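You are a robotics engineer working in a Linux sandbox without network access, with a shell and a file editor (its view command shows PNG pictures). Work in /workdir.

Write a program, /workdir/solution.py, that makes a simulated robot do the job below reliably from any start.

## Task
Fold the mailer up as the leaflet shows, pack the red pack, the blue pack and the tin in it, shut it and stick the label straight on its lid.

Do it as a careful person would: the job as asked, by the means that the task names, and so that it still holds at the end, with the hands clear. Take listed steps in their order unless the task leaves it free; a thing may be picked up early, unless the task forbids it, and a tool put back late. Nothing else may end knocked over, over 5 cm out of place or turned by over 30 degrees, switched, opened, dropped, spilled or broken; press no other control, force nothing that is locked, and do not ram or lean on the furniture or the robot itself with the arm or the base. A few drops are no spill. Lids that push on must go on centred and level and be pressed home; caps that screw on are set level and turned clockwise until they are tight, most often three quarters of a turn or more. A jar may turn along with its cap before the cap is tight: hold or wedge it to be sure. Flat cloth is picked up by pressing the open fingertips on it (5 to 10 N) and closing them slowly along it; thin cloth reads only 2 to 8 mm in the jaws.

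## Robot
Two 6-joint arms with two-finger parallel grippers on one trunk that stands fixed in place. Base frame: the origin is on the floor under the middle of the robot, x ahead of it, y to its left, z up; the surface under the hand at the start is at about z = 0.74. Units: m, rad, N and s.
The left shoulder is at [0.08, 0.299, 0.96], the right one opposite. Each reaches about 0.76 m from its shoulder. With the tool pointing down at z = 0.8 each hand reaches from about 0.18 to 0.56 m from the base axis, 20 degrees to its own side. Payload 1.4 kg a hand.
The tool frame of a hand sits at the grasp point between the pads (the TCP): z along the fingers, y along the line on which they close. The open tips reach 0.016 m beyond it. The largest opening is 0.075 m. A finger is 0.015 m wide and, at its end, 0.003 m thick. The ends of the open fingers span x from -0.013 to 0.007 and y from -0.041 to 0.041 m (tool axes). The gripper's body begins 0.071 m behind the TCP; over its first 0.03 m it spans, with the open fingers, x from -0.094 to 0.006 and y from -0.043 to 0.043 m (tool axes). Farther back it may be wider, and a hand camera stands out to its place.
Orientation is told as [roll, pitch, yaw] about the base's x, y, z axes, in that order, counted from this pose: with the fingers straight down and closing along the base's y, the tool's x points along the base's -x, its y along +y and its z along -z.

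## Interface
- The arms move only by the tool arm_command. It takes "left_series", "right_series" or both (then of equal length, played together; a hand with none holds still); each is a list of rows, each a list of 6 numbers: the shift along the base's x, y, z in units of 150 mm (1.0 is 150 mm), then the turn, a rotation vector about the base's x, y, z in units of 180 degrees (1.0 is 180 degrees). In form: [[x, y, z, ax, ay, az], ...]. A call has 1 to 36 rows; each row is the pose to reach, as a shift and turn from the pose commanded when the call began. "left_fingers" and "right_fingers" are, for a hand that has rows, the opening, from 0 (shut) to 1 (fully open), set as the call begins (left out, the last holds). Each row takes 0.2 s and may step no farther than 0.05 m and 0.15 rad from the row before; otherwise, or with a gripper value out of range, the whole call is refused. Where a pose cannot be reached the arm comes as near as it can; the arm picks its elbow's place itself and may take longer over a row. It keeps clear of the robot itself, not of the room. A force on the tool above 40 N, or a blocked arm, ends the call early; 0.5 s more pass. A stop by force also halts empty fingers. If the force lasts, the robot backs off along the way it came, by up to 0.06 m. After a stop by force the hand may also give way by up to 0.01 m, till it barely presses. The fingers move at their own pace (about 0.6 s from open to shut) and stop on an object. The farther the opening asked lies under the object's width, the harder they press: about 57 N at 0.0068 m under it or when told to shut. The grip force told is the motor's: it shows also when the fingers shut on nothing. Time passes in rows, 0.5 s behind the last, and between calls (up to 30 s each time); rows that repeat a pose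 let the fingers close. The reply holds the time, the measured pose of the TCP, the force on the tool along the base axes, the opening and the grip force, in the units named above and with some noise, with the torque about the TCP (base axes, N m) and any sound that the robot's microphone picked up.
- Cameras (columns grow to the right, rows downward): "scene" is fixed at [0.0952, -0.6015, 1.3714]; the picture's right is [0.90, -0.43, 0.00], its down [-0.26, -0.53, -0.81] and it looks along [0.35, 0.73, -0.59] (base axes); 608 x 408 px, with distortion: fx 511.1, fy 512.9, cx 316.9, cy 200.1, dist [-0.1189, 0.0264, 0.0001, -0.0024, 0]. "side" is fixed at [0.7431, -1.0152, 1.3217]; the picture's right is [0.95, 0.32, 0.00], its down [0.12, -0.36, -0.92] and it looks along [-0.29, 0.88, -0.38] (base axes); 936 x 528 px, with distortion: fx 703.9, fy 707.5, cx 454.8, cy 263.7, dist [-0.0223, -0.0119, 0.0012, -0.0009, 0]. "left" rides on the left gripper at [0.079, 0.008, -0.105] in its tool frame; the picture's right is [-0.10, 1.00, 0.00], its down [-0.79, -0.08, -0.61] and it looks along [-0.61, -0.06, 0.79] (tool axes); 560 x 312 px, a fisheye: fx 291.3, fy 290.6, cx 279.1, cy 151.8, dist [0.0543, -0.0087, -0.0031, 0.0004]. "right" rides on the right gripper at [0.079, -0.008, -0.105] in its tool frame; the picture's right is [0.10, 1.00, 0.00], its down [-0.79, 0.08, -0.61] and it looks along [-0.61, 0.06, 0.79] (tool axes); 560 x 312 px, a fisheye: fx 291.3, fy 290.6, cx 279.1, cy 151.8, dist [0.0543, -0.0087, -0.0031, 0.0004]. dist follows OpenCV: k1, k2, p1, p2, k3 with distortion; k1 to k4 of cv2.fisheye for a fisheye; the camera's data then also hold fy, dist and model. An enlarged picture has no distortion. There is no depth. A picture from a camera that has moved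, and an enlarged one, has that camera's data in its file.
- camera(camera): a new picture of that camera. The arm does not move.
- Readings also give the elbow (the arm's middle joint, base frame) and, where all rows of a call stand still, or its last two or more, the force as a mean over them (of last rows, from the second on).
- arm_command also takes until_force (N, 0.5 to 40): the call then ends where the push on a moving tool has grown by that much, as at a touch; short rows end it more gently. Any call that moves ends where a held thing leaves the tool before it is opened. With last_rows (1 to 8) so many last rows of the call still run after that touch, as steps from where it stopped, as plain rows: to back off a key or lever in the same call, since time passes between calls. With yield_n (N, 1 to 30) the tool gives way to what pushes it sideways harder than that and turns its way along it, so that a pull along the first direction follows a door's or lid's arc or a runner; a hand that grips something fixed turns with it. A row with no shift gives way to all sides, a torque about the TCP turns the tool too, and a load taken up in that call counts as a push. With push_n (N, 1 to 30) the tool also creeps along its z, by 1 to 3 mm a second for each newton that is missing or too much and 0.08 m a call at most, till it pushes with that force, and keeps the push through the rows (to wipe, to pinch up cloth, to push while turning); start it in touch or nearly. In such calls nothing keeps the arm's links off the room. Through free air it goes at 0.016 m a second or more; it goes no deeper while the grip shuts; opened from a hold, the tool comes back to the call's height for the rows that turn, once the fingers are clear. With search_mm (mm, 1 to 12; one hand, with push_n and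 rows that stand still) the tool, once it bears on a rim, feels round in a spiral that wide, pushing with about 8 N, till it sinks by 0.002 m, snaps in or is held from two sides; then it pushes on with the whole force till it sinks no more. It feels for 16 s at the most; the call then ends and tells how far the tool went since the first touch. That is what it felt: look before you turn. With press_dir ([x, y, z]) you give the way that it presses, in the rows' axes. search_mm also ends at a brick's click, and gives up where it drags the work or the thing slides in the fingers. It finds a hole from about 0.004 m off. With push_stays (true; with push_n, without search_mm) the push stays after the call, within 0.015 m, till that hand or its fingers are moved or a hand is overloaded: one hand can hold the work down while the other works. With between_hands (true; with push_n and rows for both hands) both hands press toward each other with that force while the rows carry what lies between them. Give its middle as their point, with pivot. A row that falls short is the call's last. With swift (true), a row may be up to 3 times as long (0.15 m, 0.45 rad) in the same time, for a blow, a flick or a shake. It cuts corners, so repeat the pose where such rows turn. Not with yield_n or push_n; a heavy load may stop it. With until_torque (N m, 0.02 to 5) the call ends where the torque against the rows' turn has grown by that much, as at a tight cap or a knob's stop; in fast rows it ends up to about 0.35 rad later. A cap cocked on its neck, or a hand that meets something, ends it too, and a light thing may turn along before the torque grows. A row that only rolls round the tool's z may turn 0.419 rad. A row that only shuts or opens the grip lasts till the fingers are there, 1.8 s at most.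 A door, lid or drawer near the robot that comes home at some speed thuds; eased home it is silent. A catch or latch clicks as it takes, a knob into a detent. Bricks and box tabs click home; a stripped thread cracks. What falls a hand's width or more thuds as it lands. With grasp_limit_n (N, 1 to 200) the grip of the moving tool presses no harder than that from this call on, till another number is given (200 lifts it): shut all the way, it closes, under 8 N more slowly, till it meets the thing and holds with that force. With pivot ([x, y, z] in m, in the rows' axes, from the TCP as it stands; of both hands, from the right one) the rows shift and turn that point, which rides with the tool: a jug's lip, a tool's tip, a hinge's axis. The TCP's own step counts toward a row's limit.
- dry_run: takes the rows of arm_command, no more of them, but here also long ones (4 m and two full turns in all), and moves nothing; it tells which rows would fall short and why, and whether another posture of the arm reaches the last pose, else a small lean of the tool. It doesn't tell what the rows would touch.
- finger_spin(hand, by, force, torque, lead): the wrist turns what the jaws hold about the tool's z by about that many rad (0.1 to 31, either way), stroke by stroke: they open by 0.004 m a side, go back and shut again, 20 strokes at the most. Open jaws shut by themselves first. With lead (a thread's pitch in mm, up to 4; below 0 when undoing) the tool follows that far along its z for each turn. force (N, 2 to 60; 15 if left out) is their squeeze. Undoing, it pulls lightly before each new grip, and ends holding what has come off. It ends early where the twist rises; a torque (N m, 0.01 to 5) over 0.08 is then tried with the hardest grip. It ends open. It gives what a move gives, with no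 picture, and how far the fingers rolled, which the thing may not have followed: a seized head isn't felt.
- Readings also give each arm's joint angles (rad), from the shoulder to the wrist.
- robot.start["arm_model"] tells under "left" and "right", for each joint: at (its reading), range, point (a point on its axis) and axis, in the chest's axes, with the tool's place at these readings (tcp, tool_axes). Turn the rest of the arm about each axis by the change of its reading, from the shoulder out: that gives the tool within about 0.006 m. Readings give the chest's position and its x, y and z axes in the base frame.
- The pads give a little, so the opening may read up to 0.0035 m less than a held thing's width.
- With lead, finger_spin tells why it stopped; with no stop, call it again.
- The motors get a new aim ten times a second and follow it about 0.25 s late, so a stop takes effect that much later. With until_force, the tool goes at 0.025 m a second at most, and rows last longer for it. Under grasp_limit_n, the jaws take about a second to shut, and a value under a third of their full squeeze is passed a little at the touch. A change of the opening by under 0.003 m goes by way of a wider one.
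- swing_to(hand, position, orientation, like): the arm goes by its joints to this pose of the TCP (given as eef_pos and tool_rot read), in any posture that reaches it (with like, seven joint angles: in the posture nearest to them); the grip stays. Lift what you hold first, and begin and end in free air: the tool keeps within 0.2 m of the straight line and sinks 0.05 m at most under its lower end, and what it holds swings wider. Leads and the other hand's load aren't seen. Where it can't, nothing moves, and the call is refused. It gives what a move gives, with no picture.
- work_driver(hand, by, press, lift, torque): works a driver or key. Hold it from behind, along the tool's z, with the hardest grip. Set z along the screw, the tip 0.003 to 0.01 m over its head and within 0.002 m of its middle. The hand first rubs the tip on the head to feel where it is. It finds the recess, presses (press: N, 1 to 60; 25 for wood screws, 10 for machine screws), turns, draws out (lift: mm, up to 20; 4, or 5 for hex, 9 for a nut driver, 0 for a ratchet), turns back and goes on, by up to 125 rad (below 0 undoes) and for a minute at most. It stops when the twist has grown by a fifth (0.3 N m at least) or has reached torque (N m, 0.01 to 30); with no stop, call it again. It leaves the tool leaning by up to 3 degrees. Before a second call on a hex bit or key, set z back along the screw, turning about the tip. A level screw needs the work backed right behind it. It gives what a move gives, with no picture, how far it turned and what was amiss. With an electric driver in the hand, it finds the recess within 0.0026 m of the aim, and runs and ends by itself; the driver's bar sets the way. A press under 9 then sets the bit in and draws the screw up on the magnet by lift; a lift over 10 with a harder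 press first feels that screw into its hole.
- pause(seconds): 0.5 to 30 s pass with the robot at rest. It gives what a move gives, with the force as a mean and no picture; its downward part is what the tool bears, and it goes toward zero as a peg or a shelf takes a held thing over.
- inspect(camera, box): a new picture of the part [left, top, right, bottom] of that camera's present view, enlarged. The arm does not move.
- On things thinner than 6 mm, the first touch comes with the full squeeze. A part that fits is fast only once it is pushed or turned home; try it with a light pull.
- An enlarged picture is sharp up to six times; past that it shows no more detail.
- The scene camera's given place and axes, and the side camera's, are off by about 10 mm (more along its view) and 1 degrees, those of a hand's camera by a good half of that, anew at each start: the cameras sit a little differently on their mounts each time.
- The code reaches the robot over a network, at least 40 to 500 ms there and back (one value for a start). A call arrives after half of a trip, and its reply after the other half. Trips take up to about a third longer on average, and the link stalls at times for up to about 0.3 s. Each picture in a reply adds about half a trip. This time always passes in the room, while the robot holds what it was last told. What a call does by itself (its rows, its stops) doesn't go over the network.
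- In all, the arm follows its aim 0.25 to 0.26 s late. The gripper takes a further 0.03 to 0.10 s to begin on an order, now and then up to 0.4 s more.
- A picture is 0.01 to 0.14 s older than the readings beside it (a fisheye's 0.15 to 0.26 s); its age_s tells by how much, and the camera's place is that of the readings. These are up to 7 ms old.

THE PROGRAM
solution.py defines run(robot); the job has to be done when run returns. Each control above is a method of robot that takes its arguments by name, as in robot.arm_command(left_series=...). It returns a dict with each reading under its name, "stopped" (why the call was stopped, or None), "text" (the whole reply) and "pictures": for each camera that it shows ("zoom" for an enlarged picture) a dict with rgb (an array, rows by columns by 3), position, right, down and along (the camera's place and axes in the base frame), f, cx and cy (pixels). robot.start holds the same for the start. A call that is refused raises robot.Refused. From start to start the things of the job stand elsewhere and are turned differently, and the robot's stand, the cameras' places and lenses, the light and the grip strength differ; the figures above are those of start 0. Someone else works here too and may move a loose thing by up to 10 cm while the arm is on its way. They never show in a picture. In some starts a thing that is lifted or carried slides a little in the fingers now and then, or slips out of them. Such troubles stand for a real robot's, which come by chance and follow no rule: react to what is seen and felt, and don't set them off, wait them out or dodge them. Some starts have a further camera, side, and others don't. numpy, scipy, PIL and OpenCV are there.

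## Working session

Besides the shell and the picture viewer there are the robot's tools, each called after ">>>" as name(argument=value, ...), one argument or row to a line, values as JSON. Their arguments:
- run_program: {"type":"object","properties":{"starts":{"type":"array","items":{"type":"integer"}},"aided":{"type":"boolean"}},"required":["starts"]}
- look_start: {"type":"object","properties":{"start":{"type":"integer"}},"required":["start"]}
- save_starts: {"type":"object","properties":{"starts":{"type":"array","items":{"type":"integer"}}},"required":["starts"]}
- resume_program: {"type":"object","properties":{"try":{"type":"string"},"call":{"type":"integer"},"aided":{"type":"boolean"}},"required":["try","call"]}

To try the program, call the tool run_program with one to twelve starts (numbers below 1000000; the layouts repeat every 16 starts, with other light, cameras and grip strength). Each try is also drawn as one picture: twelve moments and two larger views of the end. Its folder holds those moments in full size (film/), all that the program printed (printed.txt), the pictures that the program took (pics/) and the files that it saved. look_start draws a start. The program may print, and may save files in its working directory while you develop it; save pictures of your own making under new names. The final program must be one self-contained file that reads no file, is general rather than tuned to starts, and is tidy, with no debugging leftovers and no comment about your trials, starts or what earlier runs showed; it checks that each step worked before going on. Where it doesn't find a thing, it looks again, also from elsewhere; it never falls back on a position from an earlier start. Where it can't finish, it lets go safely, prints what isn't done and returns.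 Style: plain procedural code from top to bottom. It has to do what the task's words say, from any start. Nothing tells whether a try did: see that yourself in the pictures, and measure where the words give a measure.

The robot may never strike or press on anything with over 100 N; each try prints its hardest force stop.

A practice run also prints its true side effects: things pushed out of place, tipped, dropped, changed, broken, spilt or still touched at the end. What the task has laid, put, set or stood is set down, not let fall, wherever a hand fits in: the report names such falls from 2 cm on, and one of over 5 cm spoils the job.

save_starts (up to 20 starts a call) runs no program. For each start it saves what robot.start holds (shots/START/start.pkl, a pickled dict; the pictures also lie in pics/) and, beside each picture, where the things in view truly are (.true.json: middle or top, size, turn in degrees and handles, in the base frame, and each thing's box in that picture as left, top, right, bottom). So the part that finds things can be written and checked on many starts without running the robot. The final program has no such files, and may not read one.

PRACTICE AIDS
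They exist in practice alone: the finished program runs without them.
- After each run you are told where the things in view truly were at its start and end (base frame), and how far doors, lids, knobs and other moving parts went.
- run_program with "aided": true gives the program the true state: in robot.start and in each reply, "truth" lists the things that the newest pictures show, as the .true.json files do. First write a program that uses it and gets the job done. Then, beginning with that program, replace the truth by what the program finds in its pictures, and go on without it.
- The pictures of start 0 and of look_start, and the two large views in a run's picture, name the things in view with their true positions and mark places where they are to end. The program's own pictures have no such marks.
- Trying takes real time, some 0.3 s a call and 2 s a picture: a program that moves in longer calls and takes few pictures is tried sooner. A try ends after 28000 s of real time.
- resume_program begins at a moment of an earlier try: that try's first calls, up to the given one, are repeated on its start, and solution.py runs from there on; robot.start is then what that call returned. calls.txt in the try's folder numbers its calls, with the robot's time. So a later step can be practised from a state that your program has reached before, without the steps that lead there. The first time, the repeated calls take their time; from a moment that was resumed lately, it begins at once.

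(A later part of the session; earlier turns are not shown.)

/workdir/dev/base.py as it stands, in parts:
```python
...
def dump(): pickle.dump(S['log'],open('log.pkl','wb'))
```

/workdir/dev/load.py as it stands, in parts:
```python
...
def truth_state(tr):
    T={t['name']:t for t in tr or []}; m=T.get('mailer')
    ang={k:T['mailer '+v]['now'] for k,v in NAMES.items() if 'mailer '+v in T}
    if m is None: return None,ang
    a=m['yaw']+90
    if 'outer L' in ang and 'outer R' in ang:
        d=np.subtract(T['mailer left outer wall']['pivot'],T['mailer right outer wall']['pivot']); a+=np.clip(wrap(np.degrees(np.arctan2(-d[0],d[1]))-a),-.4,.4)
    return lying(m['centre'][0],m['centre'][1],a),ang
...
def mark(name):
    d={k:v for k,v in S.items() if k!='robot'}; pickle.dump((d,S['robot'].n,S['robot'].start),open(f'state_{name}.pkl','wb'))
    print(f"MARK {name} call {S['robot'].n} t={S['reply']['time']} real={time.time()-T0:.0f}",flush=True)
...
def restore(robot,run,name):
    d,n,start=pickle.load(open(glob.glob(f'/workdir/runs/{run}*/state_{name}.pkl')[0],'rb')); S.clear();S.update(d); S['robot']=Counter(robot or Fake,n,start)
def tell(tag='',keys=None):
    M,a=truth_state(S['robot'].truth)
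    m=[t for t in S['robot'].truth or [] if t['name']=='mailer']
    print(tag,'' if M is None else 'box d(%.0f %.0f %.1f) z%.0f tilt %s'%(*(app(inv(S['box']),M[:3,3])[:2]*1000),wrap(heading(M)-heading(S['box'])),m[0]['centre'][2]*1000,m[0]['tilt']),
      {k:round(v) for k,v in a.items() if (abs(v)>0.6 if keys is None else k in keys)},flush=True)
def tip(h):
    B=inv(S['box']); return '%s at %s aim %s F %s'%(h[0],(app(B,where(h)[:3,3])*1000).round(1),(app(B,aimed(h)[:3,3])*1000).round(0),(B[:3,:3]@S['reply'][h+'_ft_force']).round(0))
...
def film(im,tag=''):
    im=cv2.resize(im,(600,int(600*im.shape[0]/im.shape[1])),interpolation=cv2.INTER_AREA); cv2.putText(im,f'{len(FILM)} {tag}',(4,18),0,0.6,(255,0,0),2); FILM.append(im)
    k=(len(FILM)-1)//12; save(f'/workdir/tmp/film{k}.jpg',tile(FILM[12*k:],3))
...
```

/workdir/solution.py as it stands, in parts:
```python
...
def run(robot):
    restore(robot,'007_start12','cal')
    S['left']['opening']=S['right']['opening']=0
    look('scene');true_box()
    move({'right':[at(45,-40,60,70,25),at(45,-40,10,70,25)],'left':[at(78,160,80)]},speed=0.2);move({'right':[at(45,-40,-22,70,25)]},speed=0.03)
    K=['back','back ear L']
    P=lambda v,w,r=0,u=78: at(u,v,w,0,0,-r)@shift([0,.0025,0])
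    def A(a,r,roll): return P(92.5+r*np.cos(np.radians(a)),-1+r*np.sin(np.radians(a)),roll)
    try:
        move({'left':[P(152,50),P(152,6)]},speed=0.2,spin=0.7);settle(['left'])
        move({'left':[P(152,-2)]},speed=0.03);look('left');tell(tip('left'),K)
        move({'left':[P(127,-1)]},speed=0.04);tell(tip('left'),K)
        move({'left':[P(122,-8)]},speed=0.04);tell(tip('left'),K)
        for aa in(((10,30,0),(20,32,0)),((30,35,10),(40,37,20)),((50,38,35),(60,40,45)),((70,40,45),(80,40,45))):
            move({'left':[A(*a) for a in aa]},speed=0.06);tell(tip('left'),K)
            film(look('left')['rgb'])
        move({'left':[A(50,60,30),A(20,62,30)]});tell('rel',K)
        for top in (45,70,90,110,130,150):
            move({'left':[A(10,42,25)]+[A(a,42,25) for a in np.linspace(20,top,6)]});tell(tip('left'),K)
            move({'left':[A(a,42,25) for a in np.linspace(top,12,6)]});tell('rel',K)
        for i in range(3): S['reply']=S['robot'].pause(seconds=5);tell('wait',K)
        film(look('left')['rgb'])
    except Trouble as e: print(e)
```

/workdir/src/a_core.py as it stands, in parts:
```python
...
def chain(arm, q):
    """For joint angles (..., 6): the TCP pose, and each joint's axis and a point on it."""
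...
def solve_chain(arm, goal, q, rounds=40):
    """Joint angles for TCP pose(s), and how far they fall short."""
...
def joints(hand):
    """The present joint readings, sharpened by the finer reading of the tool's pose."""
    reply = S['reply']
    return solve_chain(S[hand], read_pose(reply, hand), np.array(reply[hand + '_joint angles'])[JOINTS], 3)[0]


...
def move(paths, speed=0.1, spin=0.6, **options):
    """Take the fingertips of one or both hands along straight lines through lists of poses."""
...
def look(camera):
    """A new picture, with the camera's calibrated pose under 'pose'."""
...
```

>>> resume_program(
  try="007_start12",
  call=52,
  aided=true,
)

```text
start 12: the program ran to its end; ended at 166 s after 34 calls; force stops 0; side effects: mailer is still touched; picture: runs/014_start12/film.png
truly, at the start (base frame, m): mailer middle [0.352, 0.043, 0.741], turned -74.0 degrees; red pack middle [0.355, 0.411, 0.751], turned -101.0 degrees; mailer inside top [0.356, 0.044, 0.743], turned -74.0 degrees; blue pack middle [0.44, 0.308, 0.751], turned 23.0 degrees; tin middle [0.558, 0.309, 0.75], turned 139.0 degrees; label middle [0.511, -0.24, 0.815], turned -55.0 degrees; mailer right front ear middle [0.304, -0.093, 0.741], turned to -0.0 degrees (shut 90.0, open 0.0); mailer front wall middle [0.27, 0.02, 0.741], turned to 0.0 degrees (shut 90.0, open 0.0); mailer right outer wall middle [0.387, -0.077, 0.741], turned to -0.0 degrees (shut 90.0, open 0.0); mailer right wall top middle [0.396, -0.108, 0.741], turned to 0.0 degrees (shut 90.0, open 0.0); mailer right inner wall middle [0.404, -0.139, 0.741], turned to 0.0 degrees (shut 90.0, open 0.0); mailer left inner wall middle [0.3, 0.225, 0.741], turned to 0.0 degrees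 (shut 90.0, open 0.0); mailer left wall top middle [0.309, 0.194, 0.741], turned to 0.0 degrees (shut 90.0, open 0.0); mailer left front ear middle [0.239, 0.133, 0.741], turned to -0.0 degrees (shut 90.0, open 0.0); mailer left outer wall middle [0.318, 0.163, 0.741], turned to -0.0 degrees (shut 90.0, open 0.0); mailer right back ear middle [0.465, -0.046, 0.741], turned to 0.0 degrees (shut 90.0, open 0.0)
truly, at the end (base frame, m): mailer middle [0.353, 0.045, 0.741], turned -74.0 degrees; red pack middle [0.355, 0.411, 0.751], turned -101.0 degrees; mailer inside top [0.357, 0.046, 0.743], turned -74.0 degrees; blue pack middle [0.44, 0.308, 0.751], turned 23.0 degrees; tin middle [0.558, 0.309, 0.75], turned 139.0 degrees; label middle [0.511, -0.24, 0.815], turned -55.0 degrees; mailer left back ear middle [0.401, 0.181, 0.742], turned to 0.0 degrees (shut 90.0, open 0.0); mailer back wall middle [0.436, 0.069, 0.741], turned to 0.0 degrees (shut 90.0, open 0.0); mailer left wall top middle [0.309, 0.196, 0.742], turned to -0.0 degrees (shut 90.0, open 0.0); mailer left outer wall middle [0.319, 0.165, 0.742], turned to 0.0 degrees (shut 90.0, open 0.0); mailer right back ear middle [0.467, -0.044, 0.742], turned to 0.0 degrees (shut 90.0, open 0.0); mailer right outer wall middle [0.388, -0.075, 0.742], turned to 0.0 degrees (shut 90.0, open 0.0); mailer left inner wall middle [0.301, 0.227, 0.742], turned to -0.0 degrees (shut 90.0, open 0.0); mailer left lid wing middle [0.487, 0.194, 0.742], turned to -0.0 degrees (shut 90.0, open 0.0); mailer right wall top middle [0.397, -0.106, 0.742], turned to -0.0 degrees (shut 90.0, open 0.0); mailer front wall middle [0.272, 0.021, 0.742], turned to -0.0 degrees (shut 90.0, open 0.0)
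truly, parts that move: mailer right front ear turns from 90 (shut) to 0 (open) degrees: -0 at the start, -0 to -0 on the way, -0 at the end; mailer front wall turns from 90 (shut) to 0 (open) degrees: 0 at the start, 0 to 0 on the way, -0 at the end; mailer right outer wall turns from 90 (shut) to 0 (open) degrees: -0 at the start, -0 to -0 on the way, 0 at the end; mailer right wall top turns from 90 (shut) to 0 (open) degrees: 0 at the start, 0 to 0 on the way, -0 at the end; mailer right inner wall turns from 90 (shut) to 0 (open) degrees: 0 at the start, 0 to 0 on the way, 0 at the end; mailer left inner wall turns from 90 (shut) to 0 (open) degrees: 0 at the start, 0 to 0 on the way, -0 at the end; mailer left wall top turns from 90 (shut) to 0 (open) degrees: 0 at the start, 0 to 0 on the way, -0 at the end; mailer left front ear turns from 90 (shut) to 0 (open) degrees: -0 at the start, -0 to -0 on the way, -0 at the end
l at [ 78.6 155.5  -0.6] aim [ 78. 154.  -2.] F [ 1. -1.  3.] box d(-2 3 0.7) z741 tilt 0 {'back': 0, 'back ear L': 0}
l at [ 76.5 144.7  -0.4] aim [ 78. 129.  -1.] F [-2.  4.  1.] box d(-2 3 0.7) z741 tilt 0 {'back': 0, 'back ear L': 0}
l at [ 76.7 144.4  -0.7] aim [ 78. 124.  -8.] F [-1.  6.  6.] box d(-2 3 0.6) z741 tilt 0 {'back': 0, 'back ear L': 0}
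l at [ 76.6 144.2   7.2] aim [ 78. 125.  10.] F [ 1.  4. -1.] box d(-2 3 0.6) z741 tilt 0 {'back': 0, 'back ear L': 8}
l at [ 75.6 138.5  13.8] aim [ 78. 123.  22.] F [ 1. -1. -1.] box d(-2 3 0.6) z741 tilt 0 {'back': 0, 'back ear L': 0}
l at [ 76.1 115.4  29.1] aim [ 78. 114.  32.] F [ 1. -0.  0.] box d(-1 4 0.7) z741 tilt 0 {'back': 0, 'back ear L': 0}
l at [ 77.  100.1  34.8] aim [ 78. 101.  37.] F [ 1.  1. -1.] box d(-1 4 0.7) z741 tilt 0 {'back': 0, 'back ear L': 0}
rel box d(-0 4 0.7) z741 tilt 0 {'back': 0, 'back ear L': 0}
l at [ 77.2 125.1  27.8] aim [ 78. 124.  28.] F [-0. -1. -1.] box d(-0 4 0.7) z741 tilt 0 {'back': 0, 'back ear L': 0}
rel box d(-0 4 0.7) z741 tilt 0 {'back': 0, 'back ear L': 0}
l at [ 77.5 109.2  36.6] aim [ 78. 109.  37.] F [ 1. -0. -1.] box d(-0 4 0.7) z741 tilt 0 {'back': 0, 'back ear L': 0}
rel box d(-0 4 0.7) z741 tilt 0 {'back': 0, 'back ear L': 0}
l at [77.7 93.6 42.5] aim [78. 95. 40.] F [-2.  1.  1.] box d(-0 4 0.7) z741 tilt 0 {'back': 0, 'back ear L': 0}
rel box d(-0 4 0.7) z741 tilt 0 {'back': 0, 'back ear L': 0}
l at [80.4 78.3 36.2] aim [78. 80. 37.] F [-2.  1.  1.] box d(-0 4 0.7) z741 tilt 0 {'back': 0, 'back ear L': 0}
rel box d(-0 4 1.0) z741 tilt 0 {'back': 0, 'back ear L': 0}
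l at [76.4 67.7 30.3] aim [78. 68. 30.] F [-2.  1.  1.] box d(-0 4 1.0) z741 tilt 0 {'back': 0, 'back ear L': 0}
rel box d(-0 5 1.0) z741 tilt 0 {'back': 0, 'back ear L': 0}
l at [79.4 57.7 19.5] aim [78. 58. 19.] F [-2.  0.  1.] box d(-0 5 1.0) z741 tilt 0 {'back': 0, 'back ear L': 0}
rel box d(-0 5 1.0) z741 tilt 0 {'back': 0, 'back ear L': 0}
wait box d(-0 5 0.7) z741 tilt 0 {'back': 0, 'back ear L': 0}
wait box d(-0 5 0.7) z741 tilt 0 {'back': 0, 'back ear L': 0}
wait box d(-0 5 0.7) z741 tilt 0 {'back': 0, 'back ear L': 0}
```

```bash
cd /workdir; ./last 10
```

```text
/workdir/runs/014_start12/
l at [ 78.6 155.5  -0.6] aim [ 78. 154.  -2.] F [ 1. -1.  3.] box d(-2 3 0.7) z741 tilt 0 {'back': 0, 'back ear L': 0}
l at [ 76.5 144.7  -0.4] aim [ 78. 129.  -1.] F [-2.  4.  1.] box d(-2 3 0.7) z741 tilt 0 {'back': 0, 'back ear L': 0}
l at [ 76.7 144.4  -0.7] aim [ 78. 124.  -8.] F [-1.  6.  6.] box d(-2 3 0.6) z741 tilt 0 {'back': 0, 'back ear L': 0}
l at [ 76.6 144.2   7.2] aim [ 78. 125.  10.] F [ 1.  4. -1.] box d(-2 3 0.6) z741 tilt 0 {'back': 0, 'back ear L': 8}
l at [ 75.6 138.5  13.8] aim [ 78. 123.  22.] F [ 1. -1. -1.] box d(-2 3 0.6) z741 tilt 0 {'back': 0, 'back ear L': 0}
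l at [ 76.1 115.4  29.1] aim [ 78. 114.  32.] F [ 1. -0.  0.] box d(-1 4 0.7) z741 tilt 0 {'back': 0, 'back ear L': 0}
l at [ 77.  100.1  34.8] aim [ 78. 101.  37.] F [ 1.  1. -1.] box d(-1 4 0.7) z741 tilt 0 {'back': 0, 'back ear L': 0}
rel box d(-0 4 0.7) z741 tilt 0 {'back': 0, 'back ear L': 0}
l at [ 77.2 125.1  27.8] aim [ 78. 124.  28.] F [-0. -1. -1.] box d(-0 4 0.7) z741 tilt 0 {'back': 0, 'back ear L': 0}
rel box d(-0 4 0.7) z741 tilt 0 {'back': 0, 'back ear L': 0}
```

```bash
cd /workdir; python3 - <<'E'
s=open('solution.py').read()
a=s.index("        move({'left':[P(122,-8)]}");b=s.index("        for top in")
s=s[:a]+'''        move({'left':[P(110,-6)]},speed=0.04);tell(tip('left'),K)
        for a in((102,4),(98,10),(92,14),(86,18),(80,20)):
            move({'left':[P(*a)]},speed=0.06);tell(tip('left'),K)
        film(look('left')['rgb'])
        move({'left':[P(135,12)]});tell('rel',K)
        if truth_state(S['robot'].truth)[1]['back ear L']<5:return
'''+s[b:]
s=s.replace("(45,70,90,110,130,150)","(90,110,130,150)")
open('solution.py','w').write(s)
E
```

```text
(no output)
```

>>> resume_program(
  try="007_start12",
  call=52,
  aided=true,
)

```text
start 12: the program ran to its end; ended at 157 s after 30 calls; force stops 0; side effects: mailer is still touched; mailer left back ear is still touched; picture: runs/015_start12/film.png
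truly, at the start (base frame, m): mailer middle [0.352, 0.043, 0.741], turned -74.0 degrees; red pack middle [0.355, 0.411, 0.751], turned -101.0 degrees; mailer inside top [0.356, 0.044, 0.743], turned -74.0 degrees; blue pack middle [0.44, 0.308, 0.751], turned 23.0 degrees; tin middle [0.558, 0.309, 0.75], turned 139.0 degrees; label middle [0.511, -0.24, 0.815], turned -55.0 degrees; mailer right front ear middle [0.304, -0.093, 0.741], turned to -0.0 degrees (shut 90.0, open 0.0); mailer front wall middle [0.27, 0.02, 0.741], turned to 0.0 degrees (shut 90.0, open 0.0); mailer right outer wall middle [0.387, -0.077, 0.741], turned to -0.0 degrees (shut 90.0, open 0.0); mailer right wall top middle [0.396, -0.108, 0.741], turned to 0.0 degrees (shut 90.0, open 0.0); mailer right inner wall middle [0.404, -0.139, 0.741], turned to 0.0 degrees (shut 90.0, open 0.0); mailer left inner wall middle [0.3, 0.225, 0.741], turned to 0.0 degrees (shut 90.0, open 0.0); mailer left wall top middle [0.309, 0.194, 0.741], turned to 0.0 degrees (shut 90.0, open 0.0); mailer left front ear middle [0.239, 0.133, 0.741], turned to -0.0 degrees (shut 90.0, open 0.0); mailer left outer wall middle [0.318, 0.163, 0.741], turned to -0.0 degrees (shut 90.0, open 0.0); mailer right back ear middle [0.465, -0.046, 0.741], turned to 0.0 degrees (shut 90.0, open 0.0)
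truly, at the end (base frame, m): mailer middle [0.353, 0.044, 0.741], turned -74.0 degrees; red pack middle [0.355, 0.411, 0.751], turned -101.0 degrees; mailer inside top [0.357, 0.046, 0.743], turned -74.0 degrees; blue pack middle [0.44, 0.308, 0.751], turned 23.0 degrees; tin middle [0.558, 0.309, 0.75], turned 139.0 degrees; label middle [0.511, -0.24, 0.815], turned -55.0 degrees; mailer left back ear middle [0.401, 0.181, 0.743], turned to 3.9 degrees (shut 90.0, open 0.0); mailer back wall middle [0.436, 0.068, 0.741], turned to 0.0 degrees (shut 90.0, open 0.0); mailer left wall top middle [0.309, 0.196, 0.742], turned to -0.0 degrees (shut 90.0, open 0.0); mailer left outer wall middle [0.318, 0.164, 0.742], turned to 0.0 degrees (shut 90.0, open 0.0); mailer right back ear middle [0.467, -0.045, 0.742], turned to 0.0 degrees (shut 90.0, open 0.0); mailer right outer wall middle [0.388, -0.076, 0.742], turned to 0.0 degrees (shut 90.0, open 0.0); mailer left inner wall middle [0.3, 0.226, 0.742], turned to -0.0 degrees (shut 90.0, open 0.0); mailer left lid wing middle [0.487, 0.194, 0.742], turned to -0.0 degrees (shut 90.0, open 0.0); mailer right wall top middle [0.397, -0.107, 0.742], turned to -0.0 degrees (shut 90.0, open 0.0); mailer front wall middle [0.271, 0.021, 0.742], turned to -0.0 degrees (shut 90.0, open 0.0)
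truly, parts that move: mailer right front ear turns from 90 (shut) to 0 (open) degrees: -0 at the start, -0 to -0 on the way, -0 at the end; mailer front wall turns from 90 (shut) to 0 (open) degrees: 0 at the start, 0 to 0 on the way, -0 at the end; mailer right outer wall turns from 90 (shut) to 0 (open) degrees: -0 at the start, -0 to -0 on the way, 0 at the end; mailer right wall top turns from 90 (shut) to 0 (open) degrees: 0 at the start, 0 to 0 on the way, -0 at the end; mailer right inner wall turns from 90 (shut) to 0 (open) degrees: 0 at the start, 0 to 0 on the way, 0 at the end; mailer left inner wall turns from 90 (shut) to 0 (open) degrees: 0 at the start, 0 to 0 on the way, -0 at the end; mailer left wall top turns from 90 (shut) to 0 (open) degrees: 0 at the start, 0 to 0 on the way, -0 at the end; mailer left front ear turns from 90 (shut) to 0 (open) degrees: -0 at the start, -0 to -0 on the way, -0 at the end
l at [ 78.1 154.   -0.8] aim [ 78. 154.  -2.] F [1. 1. 4.] box d(-2 3 0.7) z741 tilt 0 {'back': 0, 'back ear L': 0}
l at [ 76.8 145.    0.1] aim [ 78. 129.  -1.] F [-1.  5.  2.] box d(-2 3 0.6) z741 tilt 0 {'back': 0, 'back ear L': 0}
l at [ 76.6 143.9  -0.3] aim [ 78. 112.  -6.] F [-1.  8.  6.] box d(-2 3 0.6) z741 tilt 0 {'back': 0, 'back ear L': 0}
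l at [ 76.9 143.    5.7] aim [ 78. 104.   4.] F [3. 8. 0.] box d(-2 3 0.6) z741 tilt 0 {'back': 0, 'back ear L': 6}
l at [ 76.6 142.2   8.6] aim [ 78. 100.  10.] F [2. 8. 1.] box d(-2 3 0.7) z741 tilt 0 {'back': 0, 'back ear L': 9}
l at [ 76.4 140.9  13.1] aim [78. 94. 14.] F [-0. 10.  1.] box d(-2 3 0.7) z741 tilt 0 {'back': 0, 'back ear L': 15}
l at [ 76.2 138.3  19.8] aim [78. 88. 18.] F [ 1. 11.  3.] box d(-2 3 0.7) z741 tilt 0 {'back': 0, 'back ear L': 22}
l at [ 76.3 136.6  22.7] aim [78. 82. 20.] F [-1. 12.  4.] box d(-2 3 0.7) z741 tilt 0 {'back': 0, 'back ear L': 26}
rel box d(-2 3 0.7) z741 tilt 0 {'back': 0, 'back ear L': 10}
l at [79.  96.2 38.3] aim [78. 95. 40.] F [-3.  1.  1.] box d(-1 3 0.7) z741 tilt 0 {'back': 0, 'back ear L': 10}
rel box d(-0 4 0.6) z741 tilt 0 {'back': 0, 'back ear L': 5}
l at [78.  79.8 38.2] aim [78. 80. 37.] F [-1.  0.  1.] box d(-0 4 0.7) z741 tilt 0 {'back': 0, 'back ear L': 7}
rel box d(-0 4 0.7) z741 tilt 0 {'back': 0, 'back ear L': 3}
l at [77.1 68.5 29.9] aim [78. 68. 30.] F [-2.  1.  0.] box d(-0 4 0.7) z741 tilt 0 {'back': 0, 'back ear L': 7}
rel box d(-0 4 0.7) z741 tilt 0 {'back': 0, 'back ear L': 4}
l at [76.3 59.7 18.3] aim [78. 58. 19.] F [-1.  1.  1.] box d(-0 4 0.7) z741 tilt 0 {'back': 0, 'back ear L': 7}
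rel box d(-0 4 1.0) z741 tilt 0 {'back': 0, 'back ear L': 5}
wait box d(-0 4 1.0) z741 tilt 0 {'back': 0, 'back ear L': 4}
wait box d(-0 4 1.0) z741 tilt 0 {'back': 0, 'back ear L': 4}
wait box d(-0 4 1.0) z741 tilt 0 {'back': 0, 'back ear L': 4}
```

```bash
cd /workdir; ./last 8
```

```text
/workdir/runs/015_start12/
l at [ 78.1 154.   -0.8] aim [ 78. 154.  -2.] F [1. 1. 4.] box d(-2 3 0.7) z741 tilt 0 {'back': 0, 'back ear L': 0}
l at [ 76.8 145.    0.1] aim [ 78. 129.  -1.] F [-1.  5.  2.] box d(-2 3 0.6) z741 tilt 0 {'back': 0, 'back ear L': 0}
l at [ 76.6 143.9  -0.3] aim [ 78. 112.  -6.] F [-1.  8.  6.] box d(-2 3 0.6) z741 tilt 0 {'back': 0, 'back ear L': 0}
l at [ 76.9 143.    5.7] aim [ 78. 104.   4.] F [3. 8. 0.] box d(-2 3 0.6) z741 tilt 0 {'back': 0, 'back ear L': 6}
l at [ 76.6 142.2   8.6] aim [ 78. 100.  10.] F [2. 8. 1.] box d(-2 3 0.7) z741 tilt 0 {'back': 0, 'back ear L': 9}
l at [ 76.4 140.9  13.1] aim [78. 94. 14.] F [-0. 10.  1.] box d(-2 3 0.7) z741 tilt 0 {'back': 0, 'back ear L': 15}
l at [ 76.2 138.3  19.8] aim [78. 88. 18.] F [ 1. 11.  3.] box d(-2 3 0.7) z741 tilt 0 {'back': 0, 'back ear L': 22}
l at [ 76.3 136.6  22.7] aim [78. 82. 20.] F [-1. 12.  4.] box d(-2 3 0.7) z741 tilt 0 {'back': 0, 'back ear L': 26}
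```

```bash
cd /workdir; python3 - <<'E'
s=open('solution.py').read()
a=s.index("        for a in((102,4)");b=s.index("        for i in range(3)")
s=s[:a]+'''        move({'left':[P(102,4),P(95,14),P(88,22)]},speed=0.06);tell(tip('left'),K)
        for a in((84,28,10),(80,32,20),(78,34,30),(76,34,40)):
            move({'left':[P(*a)]},speed=0.06);tell(tip('left'),K)
        film(look('left')['rgb'])
        move({'left':[P(150,25,25)]});tell('rel',K)
        if truth_state(S['robot'].truth)[1]['back ear L']<15:return
        move({'left':[P(150,4,25)]});mark('ear')
        for top in (60,75,90,110,130,150):
            move({'left':[A(8,42,25)]+[A(a,42,25) for a in np.linspace(20,top,6)]});tell(tip('left'),K)
            move({'left':[A(a,42,25) for a in np.linspace(top,8,6)]});tell('rel',K)
'''+s[b:]
open('solution.py','w').write(s)
E
```

```text
(no output)
```

>>> resume_program(
  try="007_start12",
  call=52,
  aided=true,
)

```text
start 12: the program ran to its end; ended at 118 s after 16 calls; force stops 1, the hardest at 40 N; side effects: none; picture: runs/016_start12/film.png
truly, at the start (base frame, m): mailer middle [0.352, 0.043, 0.741], turned -74.0 degrees; red pack middle [0.355, 0.411, 0.751], turned -101.0 degrees; mailer inside top [0.356, 0.044, 0.743], turned -74.0 degrees; blue pack middle [0.44, 0.308, 0.751], turned 23.0 degrees; tin middle [0.558, 0.309, 0.75], turned 139.0 degrees; label middle [0.511, -0.24, 0.815], turned -55.0 degrees; mailer right front ear middle [0.304, -0.093, 0.741], turned to -0.0 degrees (shut 90.0, open 0.0); mailer front wall middle [0.27, 0.02, 0.741], turned to 0.0 degrees (shut 90.0, open 0.0); mailer right outer wall middle [0.387, -0.077, 0.741], turned to -0.0 degrees (shut 90.0, open 0.0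); mailer right wall top middle [0.396, -0.108, 0.741], turned to 0.0 degrees (shut 90.0, open 0.0); mailer right inner wall middle [0.404, -0.139, 0.741], turned to 0.0 degrees (shut 90.0, open 0.0); mailer left inner wall middle [0.3, 0.225, 0.741], turned to 0.0 degrees (shut 90.0, open 0.0); mailer left wall top middle [0.309, 0.194, 0.741], turned to 0.0 degrees (shut 90.0, open 0.0); mailer left front ear middle [0.239, 0.133, 0.741], turned to -0.0 degrees (shut 90.0, open 0.0); mailer left outer wall middle [0.318, 0.163, 0.741], turned to -0.0 degrees (shut 90.0, open 0.0); mailer right back ear middle [0.465, -0.046, 0.741], turned to 0.0 degrees (shut 90.0, open 0.0)
truly, at the end (base frame, m): mailer middle [0.361, 0.028, 0.742], turned -75.0 degrees; red pack middle [0.355, 0.411, 0.751], turned -101.0 degrees; mailer inside top [0.364, 0.029, 0.743], turned -75.0 degrees; blue pack middle [0.44, 0.308, 0.751], turned 23.0 degrees; tin middle [0.558, 0.309, 0.75], turned 139.0 degrees; label middle [0.511, -0.24, 0.815], turned -55.0 degrees; mailer left back ear middle [0.412, 0.162, 0.745], turned to 8.0 degrees (shut 90.0, open 0.0); mailer back wall middle [0.443, 0.05, 0.742], turned to 0.1 degrees (shut 90.0, open 0.0); mailer left wall top middle [0.321, 0.18, 0.742], turned to -0.0 degrees (shut 90.0, open 0.0); mailer left inner wall middle [0.313, 0.211, 0.742], turned to -0.0 degrees (shut 90.0, open 0.0); mailer left outer wall middle [0.329, 0.149, 0.742], turned to 0.3 degrees (shut 90.0, open 0.0); mailer right back ear middle [0.472, -0.064, 0.742], turned to 0.3 degrees (shut 90.0, open 0.0); mailer right outer wall middle [0.392, -0.093, 0.742], turned to 0.3 degrees (shut 90.0, open 0.0); mailer left lid wing middle [0.499, 0.173, 0.742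], turned to 0.2 degrees (shut 90.0, open 0.0); mailer right wall top middle [0.4, -0.124, 0.742], turned to -0.1 degrees (shut 90.0, open 0.0); mailer lid middle [0.525, 0.071, 0.742], turned to -0.1 degrees (shut 90.0, open 0.0)
truly, parts that move: mailer right front ear turns from 90 (shut) to 0 (open) degrees: -0 at the start, -0 to -0 on the way, -0 at the end; mailer front wall turns from 90 (shut) to 0 (open) degrees: 0 at the start, 0 to 0.1 on the way, 0.1 at the end; mailer right outer wall turns from 90 (shut) to 0 (open) degrees: -0 at the start, -0 to 0.4 on the way, 0.3 at the end; mailer right wall top turns from 90 (shut) to 0 (open) degrees: 0 at the start, -0.1 to 0 on the way, -0.1 at the end; mailer right inner wall turns from 90 (shut) to 0 (open) degrees: 0 at the start, 0 to 0 on the way, 0 at the end; mailer left inner wall turns from 90 (shut) to 0 (open) degrees: 0 at the start, 0 to 0 on the way, -0 at the end; mailer left wall top turns from 90 (shut) to 0 (open) degrees: 0 at the start, 0 to 0 on the way, -0 at the end; mailer left front ear turns from 90 (shut) to 0 (open) degrees: -0 at the start, -0 to -0 on the way, -0 at the end
l at [ 76.4 154.5  -0.6] aim [ 78. 154.  -2.] F [ 2. -0.  4.] box d(-2 3 0.7) z741 tilt 0 {'back': 0, 'back ear L': 0}
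l at [ 75.4 145.1  -0.5] aim [ 78. 129.  -1.] F [-2.  5.  2.] box d(-2 3 0.6) z741 tilt 0 {'back': 0, 'back ear L': 0}
l at [ 75.1 144.1  -0.8] aim [ 78. 112.  -6.] F [-0.  7.  5.] box d(-2 3 0.6) z741 tilt 0 {'back': 0, 'back ear L': 0}
l at [ 75.3 137.7  22. ] aim [78. 90. 22.] F [ 2.  9. -0.] box d(-2 3 0.6) z741 tilt 0 {'back': 0, 'back ear L': 25}
l at [ 74.9 136.1  25.4] aim [78. 86. 28.] F [4. 8. 3.] box d(-2 3 0.7) z741 tilt 0 {'back': 0, 'back ear L': 29}
l at [ 74.7 138.1  21.4] aim [78. 82. 31.] F [3. 9. 3.] box d(-2 3 0.7) z741 tilt 0 {'back': 0, 'back ear L': 24}
l at [ 76.3 137.2  13.1] aim [78. 80. 33.] F [ 4. 11.  3.] box d(-0 1 0.7) z741 tilt 0 {'back': 0, 'back ear L': 14}
   [call 68] {'stopped': 'stopped in row 2 (right hand): the force on the tool passed its limit at 40 N (the readings are from after the stop); the commanded pose is now the measured one', 'stops so far': '1, the hardest at 40 N', 'stopped in row 2 (right hand)': 'the force on the tool passed its limit at 40 N (the readings are from after the stop); the commanded pose is now the measured one'}
the arm stopped (stopped in row 2 (right hand): the force on the tool passed its limit at 40 N (the readings are from after the stop); the commanded pose is now the measured one)
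```

```bash
cd /workdir; ./last 12
```

```text
/workdir/runs/016_start12/
l at [ 76.4 154.5  -0.6] aim [ 78. 154.  -2.] F [ 2. -0.  4.] box d(-2 3 0.7) z741 tilt 0 {'back': 0, 'back ear L': 0}
l at [ 75.4 145.1  -0.5] aim [ 78. 129.  -1.] F [-2.  5.  2.] box d(-2 3 0.6) z741 tilt 0 {'back': 0, 'back ear L': 0}
l at [ 75.1 144.1  -0.8] aim [ 78. 112.  -6.] F [-0.  7.  5.] box d(-2 3 0.6) z741 tilt 0 {'back': 0, 'back ear L': 0}
l at [ 75.3 137.7  22. ] aim [78. 90. 22.] F [ 2.  9. -0.] box d(-2 3 0.6) z741 tilt 0 {'back': 0, 'back ear L': 25}
l at [ 74.9 136.1  25.4] aim [78. 86. 28.] F [4. 8. 3.] box d(-2 3 0.7) z741 tilt 0 {'back': 0, 'back ear L': 29}
l at [ 74.7 138.1  21.4] aim [78. 82. 31.] F [3. 9. 3.] box d(-2 3 0.7) z741 tilt 0 {'back': 0, 'back ear L': 24}
l at [ 76.3 137.2  13.1] aim [78. 80. 33.] F [ 4. 11.  3.] box d(-0 1 0.7) z741 tilt 0 {'back': 0, 'back ear L': 14}
   [call 68] {'stopped': 'stopped in row 2 (right hand): the force on the tool passed its limit at 40 N (the readings are from after the stop); the commanded pose is now the measured one', 'stops so far': '1, the hardest
the arm stopped (stopped in row 2 (right hand): the force on the tool passed its limit at 40 N (the readings are from after the stop); the commanded pose is now the measured one)
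```

```bash
cd /workdir; cat > solution.py <<'E'
exec(open('/workdir/dev/load.py').read())
def run(robot):
    restore(robot,'007_start12','cal')
    S['left']['opening']=S['right']['opening']=0
    D=[]
    def rec():
        r=S['reply']
        for h in HANDS:
            q=joints(h);qc=solve_chain(S[h],S[h]['sent'],q)[0]
            T,ax,pt=chain(S[h],q);Jt=np.concatenate([np.cross(ax,T[:3,3]-pt),ax],-1)
            D.append((h,q,qc,Jt@np.r_[r[h+'_ft_force'],r[h+'_wrist_torque']],r[h+'_ft_force']))
    for yaw,pitch,roll in((0,0,0),(60,25,0)):
        G=lambda u,v,w:{'left':[at(30+u,120+v,w,-yaw,pitch,roll)],'right':[at(30-u,-120-v,w,yaw,pitch,-roll)]}
        move(G(0,0,60),speed=.2);move(G(0,0,10));move(G(0,0,-5),speed=.03,wait=2);rec()
        for d in((0,0,-12),(0,0,-20),(0,-25,-20),(0,25,-20),(20,0,-20),(-20,0,-20),(0,0,-20),(0,0,-5),(0,0,30)):
            move(G(*d),speed=.1,wait=2);rec()
    pickle.dump(D,open('/workdir/tmp/stiff.pkl','wb'))
E
```

```text
(no output)
```

>>> resume_program(
  try="007_start12",
  call=52,
)

```text
start 12: the program crashed; ended at 127 s after 18 calls; force stops 1, the hardest at 41 N; side effects: mailer right side is still touched; mailer left side is still touched; picture: runs/017_start12/film.png
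truly, at the start (base frame, m): mailer middle [0.352, 0.043, 0.741], turned -74.0 degrees; red pack middle [0.355, 0.411, 0.751], turned -101.0 degrees; mailer inside top [0.356, 0.044, 0.743], turned -74.0 degrees; blue pack middle [0.44, 0.308, 0.751], turned 23.0 degrees; tin middle [0.558, 0.309, 0.75], turned 139.0 degrees; label middle [0.511, -0.24, 0.815], turned -55.0 degrees; mailer right front ear middle [0.304, -0.093, 0.741], turned to -0.0 degrees (shut 90.0, open 0.0); mailer front wall middle [0.27, 0.02, 0.741], turned to 0.0 degrees (shut 90.0, open 0.0); mailer right outer wall middle [0.387, -0.077, 0.741], turned to -0.0 degrees (shut 90.0, open 0.0); mailer right wall top middle [0.396, -0.108, 0.741], turned to 0.0 degrees (shut 90.0, open 0.0); mailer right inner wall middle [0.404, -0.139, 0.741], turned to 0.0 degrees (shut 90.0, open 0.0); mailer left inner wall middle [0.3, 0.225, 0.741], turned to 0.0 degrees (shut 90.0, open 0.0); mailer left wall top middle [0.309, 0.194, 0.741], turned to 0.0 degrees (shut 90.0, open 0.0); mailer left front ear middle [0.239, 0.133, 0.741], turned to -0.0 degrees (shut 90.0, open 0.0); mailer left outer wall middle [0.318, 0.163, 0.741], turned to -0.0 degrees (shut 90.0, open 0.0); mailer right back ear middle [0.465, -0.046, 0.741], turned to 0.0 degrees (shut 90.0, open 0.0)
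truly, at the end (base frame, m): mailer middle [0.352, 0.043, 0.741], turned -74.0 degrees; red pack middle [0.355, 0.411, 0.751], turned -101.0 degrees; mailer inside top [0.356, 0.044, 0.743], turned -74.0 degrees; blue pack middle [0.44, 0.308, 0.751], turned 23.0 degrees; tin middle [0.558, 0.309, 0.75], turned 139.0 degrees; label middle [0.511, -0.24, 0.815], turned -55.0 degrees; mailer right outer wall middle [0.387, -0.077, 0.741], turned to -0.0 degrees (shut 90.0, open 0.0); mailer left outer wall middle [0.318, 0.163, 0.741], turned to -0.0 degrees (shut 90.0, open 0.0); mailer left wall top middle [0.309, 0.194, 0.742], turned to 0.9 degrees (shut 90.0, open 0.0); mailer right wall top middle [0.396, -0.108, 0.741], turned to 0.3 degrees (shut 90.0, open 0.0); mailer right back ear middle [0.466, -0.046, 0.742], turned to 0.0 degrees (shut 90.0, open 0.0); mailer left back ear middle [0.401, 0.179, 0.742], turned to 0.0 degrees (shut 90.0, open 0.0); mailer left inner wall middle [0.3, 0.225, 0.742], turned to -0.0 degrees (shut 90.0, open 0.0); mailer right inner wall middle [0.404, -0.139, 0.742], turned to -0.0 degrees (shut 90.0, open 0.0); mailer right front ear middle [0.304, -0.093, 0.742], turned to 0.0 degrees (shut 90.0, open 0.0); mailer left front ear middle [0.239, 0.133, 0.742], turned to 0.0 degrees (shut 90.0, open 0.0)
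truly, parts that move: mailer right front ear turns from 90 (shut) to 0 (open) degrees: -0 at the start, -0 to -0 on the way, 0 at the end; mailer front wall turns from 90 (shut) to 0 (open) degrees: 0 at the start, 0 to 0 on the way, 0 at the end; mailer right outer wall turns from 90 (shut) to 0 (open) degrees: -0 at the start, -0 to -0 on the way, -0 at the end; mailer right wall top turns from 90 (shut) to 0 (open) degrees: 0 at the start, 0 to 0.3 on the way, 0.3 at the end; mailer right inner wall turns from 90 (shut) to 0 (open) degrees: 0 at the start, 0 to 0 on the way, -0 at the end; mailer left inner wall turns from 90 (shut) to 0 (open) degrees: 0 at the start, 0 to 0 on the way, -0 at the end; mailer left wall top turns from 90 (shut) to 0 (open) degrees: 0 at the start, 0 to 0.9 on the way, 0.9 at the end; mailer left front ear turns from 90 (shut) to 0 (open) degrees: -0 at the start, -0 to -0 on the way, 0 at the end
   [call 70] {'stopped': 'stopped in row 3 (left hand): the force on the tool passed its limit at 41 N (the readings are from after the stop); the commanded pose is now the measured one', 'stops so far': '1, the hardest at 41 N', 'stopped in row 3 (left hand)': 'the force on the tool passed its limit at 41 N (the readings are from after the stop); the commanded pose is now the measured one'}
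Traceback (most recent call last):
  File "solution.py", line 16, in run
    move(G(*d),speed=.1,wait=2);rec()
    ~~~~^^^^^^^^^^^^^^^^^^^^^^^
  File "/workdir/src/a_core.py", line 232, in move
    follow(tracks, **options)
    ~~~~~~^^^^^^^^^^^^^^^^^^^
  File "/workdir/src/a_core.py", line 212, in follow
    send(commands, **options)
    ~~~~^^^^^^^^^^^^^^^^^^^^^
  File "/workdir/src/a_core.py", line 200, in send
    raise Trouble(f"the arm stopped ({reply['stopped'] or short[0]})")
<run_path>.Trouble: the arm stopped (stopped in row 3 (left hand): the force on the tool passed its limit at 41 N (the readings are from after the stop); the commanded pose is now the measured one)
```

```bash
cd /workdir; python3 -c "
import pickle,numpy as np
np.set_printoptions(precision=2,suppress=True,linewidth=170)
D=pickle.load(open('tmp/stiff.pkl','rb'))
for h in('left','right'):
  d=np.array([x[2]-x[1] for x in D if x[0]==h]);t=np.array([x[3] for x in D if x[0]==h])
  for j in range(6):
    p=np.polyfit(d[:,j],t[:,j],1);print(h,j,p,'res',np.std(t[:,j]-np.polyval(p,d[:,j])).round(3),'range deg',np.degrees([d[:,j].min(),d[:,j].max()]))
print(np.array([x[4] for x in D if x[0]=='left']))
"
```

```text
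Traceback (most recent call last):
  File "<string>", line 4, in <module>
    D=pickle.load(open('tmp/stiff.pkl','rb'))
                  ~~~~^^^^^^^^^^^^^^^^^^^^^^
FileNotFoundError: [Errno 2] No such file or directory: 'tmp/stiff.pkl'
```

View /workdir/runs/016_start12/film.png

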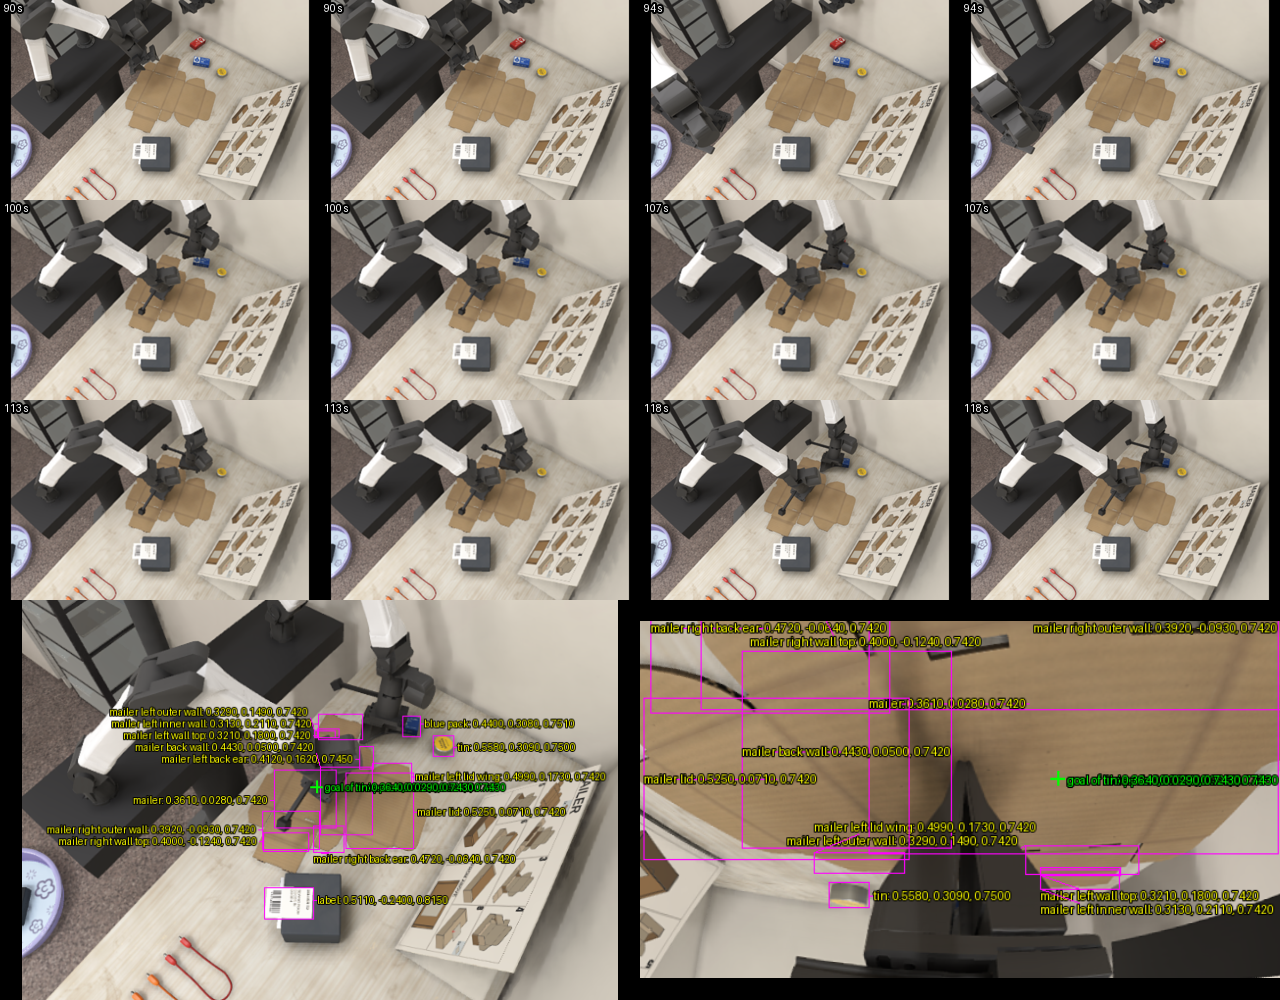

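```bash
cd /workdir; sed -i 's/((0,0,-12),(0,0,-20),(0,-25,-20),(0,25,-20),(20,0,-20),(-20,0,-20),(0,0,-20)/((0,0,-9),(0,0,-13),(0,-15,-13),(0,15,-13),(15,0,-13),(-15,0,-13),(0,0,-13)/' solution.py; sed -i 's/^    pickle.dump(D/        pickle.dump(D/' solution.py
```

```text
(no output)
```

>>> resume_program(
  try="007_start12",
  call=52,
)

```text
start 12: the program ran to its end; ended at 137 s after 24 calls; force stops 0; side effects: none; picture: runs/018_start12/film.png
truly, at the start (base frame, m): mailer middle [0.352, 0.043, 0.741], turned -74.0 degrees; red pack middle [0.355, 0.411, 0.751], turned -101.0 degrees; mailer inside top [0.356, 0.044, 0.743], turned -74.0 degrees; blue pack middle [0.44, 0.308, 0.751], turned 23.0 degrees; tin middle [0.558, 0.309, 0.75], turned 139.0 degrees; label middle [0.511, -0.24, 0.815], turned -55.0 degrees; mailer right front ear middle [0.304, -0.093, 0.741], turned to -0.0 degrees (shut 90.0, open 0.0); mailer front wall middle [0.27, 0.02, 0.741], turned to 0.0 degrees (shut 90.0, open 0.0); mailer right outer wall middle [0.387, -0.077, 0.741], turned to -0.0 degrees (shut 90.0, open 0.0); mailer right wall top middle [0.396, -0.108, 0.741], turned to 0.0 degrees (shut 90.0, open 0.0); mailer right inner wall middle [0.404, -0.139, 0.741], turned to 0.0 degrees (shut 90.0, open 0.0); mailer left inner wall middle [0.3, 0.225, 0.741], turned to 0.0 degrees (shut 90.0, open 0.0); mailer left wall top middle [0.309, 0.194, 0.741], turned to 0.0 degrees (shut 90.0, open 0.0); mailer left front ear middle [0.239, 0.133, 0.741], turned to -0.0 degrees (shut 90.0, open 0.0); mailer left outer wall middle [0.318, 0.163, 0.741], turned to -0.0 degrees (shut 90.0, open 0.0); mailer right back ear middle [0.465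, -0.046, 0.741], turned to 0.0 degrees (shut 90.0, open 0.0)
truly, at the end (base frame, m): mailer middle [0.352, 0.043, 0.742], turned -74.0 degrees; red pack middle [0.355, 0.411, 0.751], turned -101.0 degrees; mailer inside top [0.356, 0.044, 0.743], turned -74.0 degrees; blue pack middle [0.44, 0.308, 0.751], turned 23.0 degrees; tin middle [0.558, 0.309, 0.75], turned 139.0 degrees; label middle [0.511, -0.24, 0.815], turned -55.0 degrees; mailer right outer wall middle [0.387, -0.077, 0.741], turned to -0.0 degrees (shut 90.0, open 0.0); mailer left outer wall middle [0.318, 0.163, 0.741], turned to -0.0 degrees (shut 90.0, open 0.0); mailer right wall top middle [0.396, -0.108, 0.742], turned to 0.3 degrees (shut 90.0, open 0.0); mailer left wall top middle [0.309, 0.194, 0.742], turned to 0.7 degrees (shut 90.0, open 0.0); mailer left back ear middle [0.401, 0.179, 0.742], turned to 0.0 degrees (shut 90.0, open 0.0); mailer right back ear middle [0.466, -0.046, 0.742], turned to 0.0 degrees (shut 90.0, open 0.0); mailer right inner wall middle [0.405, -0.139, 0.742], turned to -0.0 degrees (shut 90.0, open 0.0); mailer left inner wall middle [0.3, 0.225, 0.742], turned to -0.0 degrees (shut 90.0, open 0.0); mailer right front ear middle [0.304, -0.093, 0.742], turned to -0.0 degrees (shut 90.0, open 0.0); mailer left front ear middle [0.239, 0.133, 0.742], turned to 0.0 degrees (shut 90.0, open 0.0)
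truly, parts that move: mailer right front ear turns from 90 (shut) to 0 (open) degrees: -0 at the start, -0 to -0 on the way, -0 at the end; mailer front wall turns from 90 (shut) to 0 (open) degrees: 0 at the start, 0 to 0 on the way, 0 at the end; mailer right outer wall turns from 90 (shut) to 0 (open) degrees: -0 at the start, -0 to -0 on the way, -0 at the end; mailer right wall top turns from 90 (shut) to 0 (open) degrees: 0 at the start, 0 to 0.3 on the way, 0.3 at the end; mailer right inner wall turns from 90 (shut) to 0 (open) degrees: 0 at the start, 0 to 0 on the way, -0 at the end; mailer left inner wall turns from 90 (shut) to 0 (open) degrees: 0 at the start, 0 to 0 on the way, -0 at the end; mailer left wall top turns from 90 (shut) to 0 (open) degrees: 0 at the start, 0 to 0.7 on the way, 0.7 at the end; mailer left front ear turns from 90 (shut) to 0 (open) degrees: -0 at the start, -0 to -0 on the way, 0 at the end
```

```bash
cd /workdir; python3 -c "
import pickle,numpy as np
np.set_printoptions(precision=2,suppress=True,linewidth=170)
D=pickle.load(open('tmp/stiff.pkl','rb'))
for h in('left','right'):
  d=np.array([x[2]-x[1] for x in D if x[0]==h]);t=np.array([x[3] for x in D if x[0]==h])
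  for j in range(6):
    p=np.polyfit(d[:,j],t[:,j],1);print(h,j,p,'res',np.std(t[:,j]-np.polyval(p,d[:,j])).round(3),'range deg',np.degrees([d[:,j].min(),d[:,j].max()]))
print(np.array([x[4] for x in D if x[0]=='left']).T)
"
```

```text
left 0 [-38.82  -0.26] res 0.259 range deg [-0.71  1.18]
left 1 [-59.64  -0.52] res 0.619 range deg [-0.77  4.65]
left 2 [-47.79  -0.35] res 0.432 range deg [-0.41  1.52]
left 3 [-14.88  -0.05] res 0.242 range deg [-7.42  0.22]
left 4 [-10.3   -0.03] res 0.122 range deg [-1.79  2.98]
left 5 [-7.67  0.01] res 0.072 range deg [-1.36  1.38]
right 0 [-37.89  -0.01] res 0.184 range deg [-1.07  1.34]
right 1 [-44.56  -1.35] res 0.817 range deg [-1.76  3.66]
right 2 [-50.26  -0.36] res 0.571 range deg [-1.06  2.29]
right 3 [-14.93  -0.3 ] res 0.46 range deg [-5.08  0.56]
right 4 [-8.54 -0.04] res 0.106 range deg [-1.53  2.42]
right 5 [-8.76  0.02] res 0.047 range deg [-1.33  1.03]
[[ -0.2  -1.3  -1.1  -0.9   1.   -2.8   2.   -2.1  -0.8   0.5  -5.   -6.7  -7.7  -9.6  -3.8 -10.4  -4.7  -7.7  -3.5  -0.4]
 [  1.7   1.7   1.9   4.5  -2.4   2.2   3.    2.    1.   -0.5   2.3   3.    4.7   8.1   1.1   4.5   4.6   5.3   2.4   1. ]
 [  7.   10.   12.   12.2   8.4  11.   11.3  10.5   2.2  -1.2  15.7  20.1  25.8  28.8  17.7  26.8  19.1  24.4  10.3  -0.8]]
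```

```bash
cd /workdir; python3 -c "
import pickle,numpy as np
np.set_printoptions(precision=2,suppress=True,linewidth=190)
D=pickle.load(open('tmp/stiff.pkl','rb'))
for h in('left',):
  d=np.array([x[2]-x[1] for x in D if x[0]==h]);t=np.array([x[3] for x in D if x[0]==h])
  for j in range(6):
    print(j,np.degrees(d[:,j]));print(' ',-t[:,j])
"
```

```text
0 [-0.05 -0.06 -0.03  1.18 -0.71  0.14  0.95 -0.2  -0.14 -0.09  0.03  0.07  0.02  1.06 -0.32  0.48  0.54 -0.31 -0.38 -0.16]
  [ 0.47  0.29  0.41  1.18 -0.56  0.28  1.06  0.34  0.2  -0.07  0.02  0.    0.32  1.02 -0.14 -0.09  0.69  0.54  0.27  0.29]
1 [ 2.34  2.94  3.54  2.85  1.47  2.12  1.66  2.75  0.18 -0.77  2.94  3.74  4.61  4.65  2.6   4.63  2.92  4.61  1.52 -0.63]
  [ 1.95  2.61  3.24  3.18  2.78  2.61  3.44  2.64  0.47 -0.22  3.39  4.34  5.65  5.94  4.27  5.49  4.23  5.25  2.17 -0.36]
2 [-0.22 -0.12 -0.04 -0.35  1.13  0.15  1.52  0.12 -0.04 -0.41  0.5   0.65  0.73  0.44  1.1  -0.01  0.47 -0.24 -0.3  -0.22]
  [ 0.68  0.64  0.98  0.66  1.82  0.06  1.88  0.4  -0.11  0.09  0.44  0.47  0.82 -0.07  1.5  -0.18  0.85  0.51  0.1  -0.47]
3 [-1.25 -1.96 -2.64 -4.42 -2.07 -5.38 -2.2  -3.13 -1.78  0.22 -2.74 -3.74 -4.66 -7.42 -2.61 -6.85 -1.36 -3.87 -2.19  0.05]
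  [-0.46 -0.86 -0.91 -1.2   0.02 -1.42 -0.3  -1.07 -0.32  0.23 -0.63 -0.82 -0.95 -1.87 -0.06 -1.82 -0.38 -1.03 -0.5  -0.2 ]
4 [-0.33 -0.33 -0.33 -1.36  2.66  2.57 -0.98  0.14  0.18  0.21 -0.21 -0.09 -0.11 -1.42  2.25  2.98 -1.79 -0.7  -0.58 -0.4 ]
  [-0.09  0.05  0.11 -0.37  0.58  0.24 -0.26  0.05 -0.06 -0.01  0.17  0.24  0.12 -0.38  0.46  0.61 -0.26 -0.01 -0.04 -0.13]
5 [ 0.17  0.15  0.19  1.38 -0.55  0.58  1.02 -0.32 -0.26 -0.24 -0.16 -0.11 -0.16  0.59 -1.36 -0.84  0.64 -1.05 -0.99 -0.31]
  [ 0.06  0.1   0.08  0.19 -0.14  0.11  0.16  0.06  0.03 -0.04 -0.11 -0.14 -0.09 -0.02 -0.17 -0.27  0.02 -0.11 -0.06 -0.04]
```

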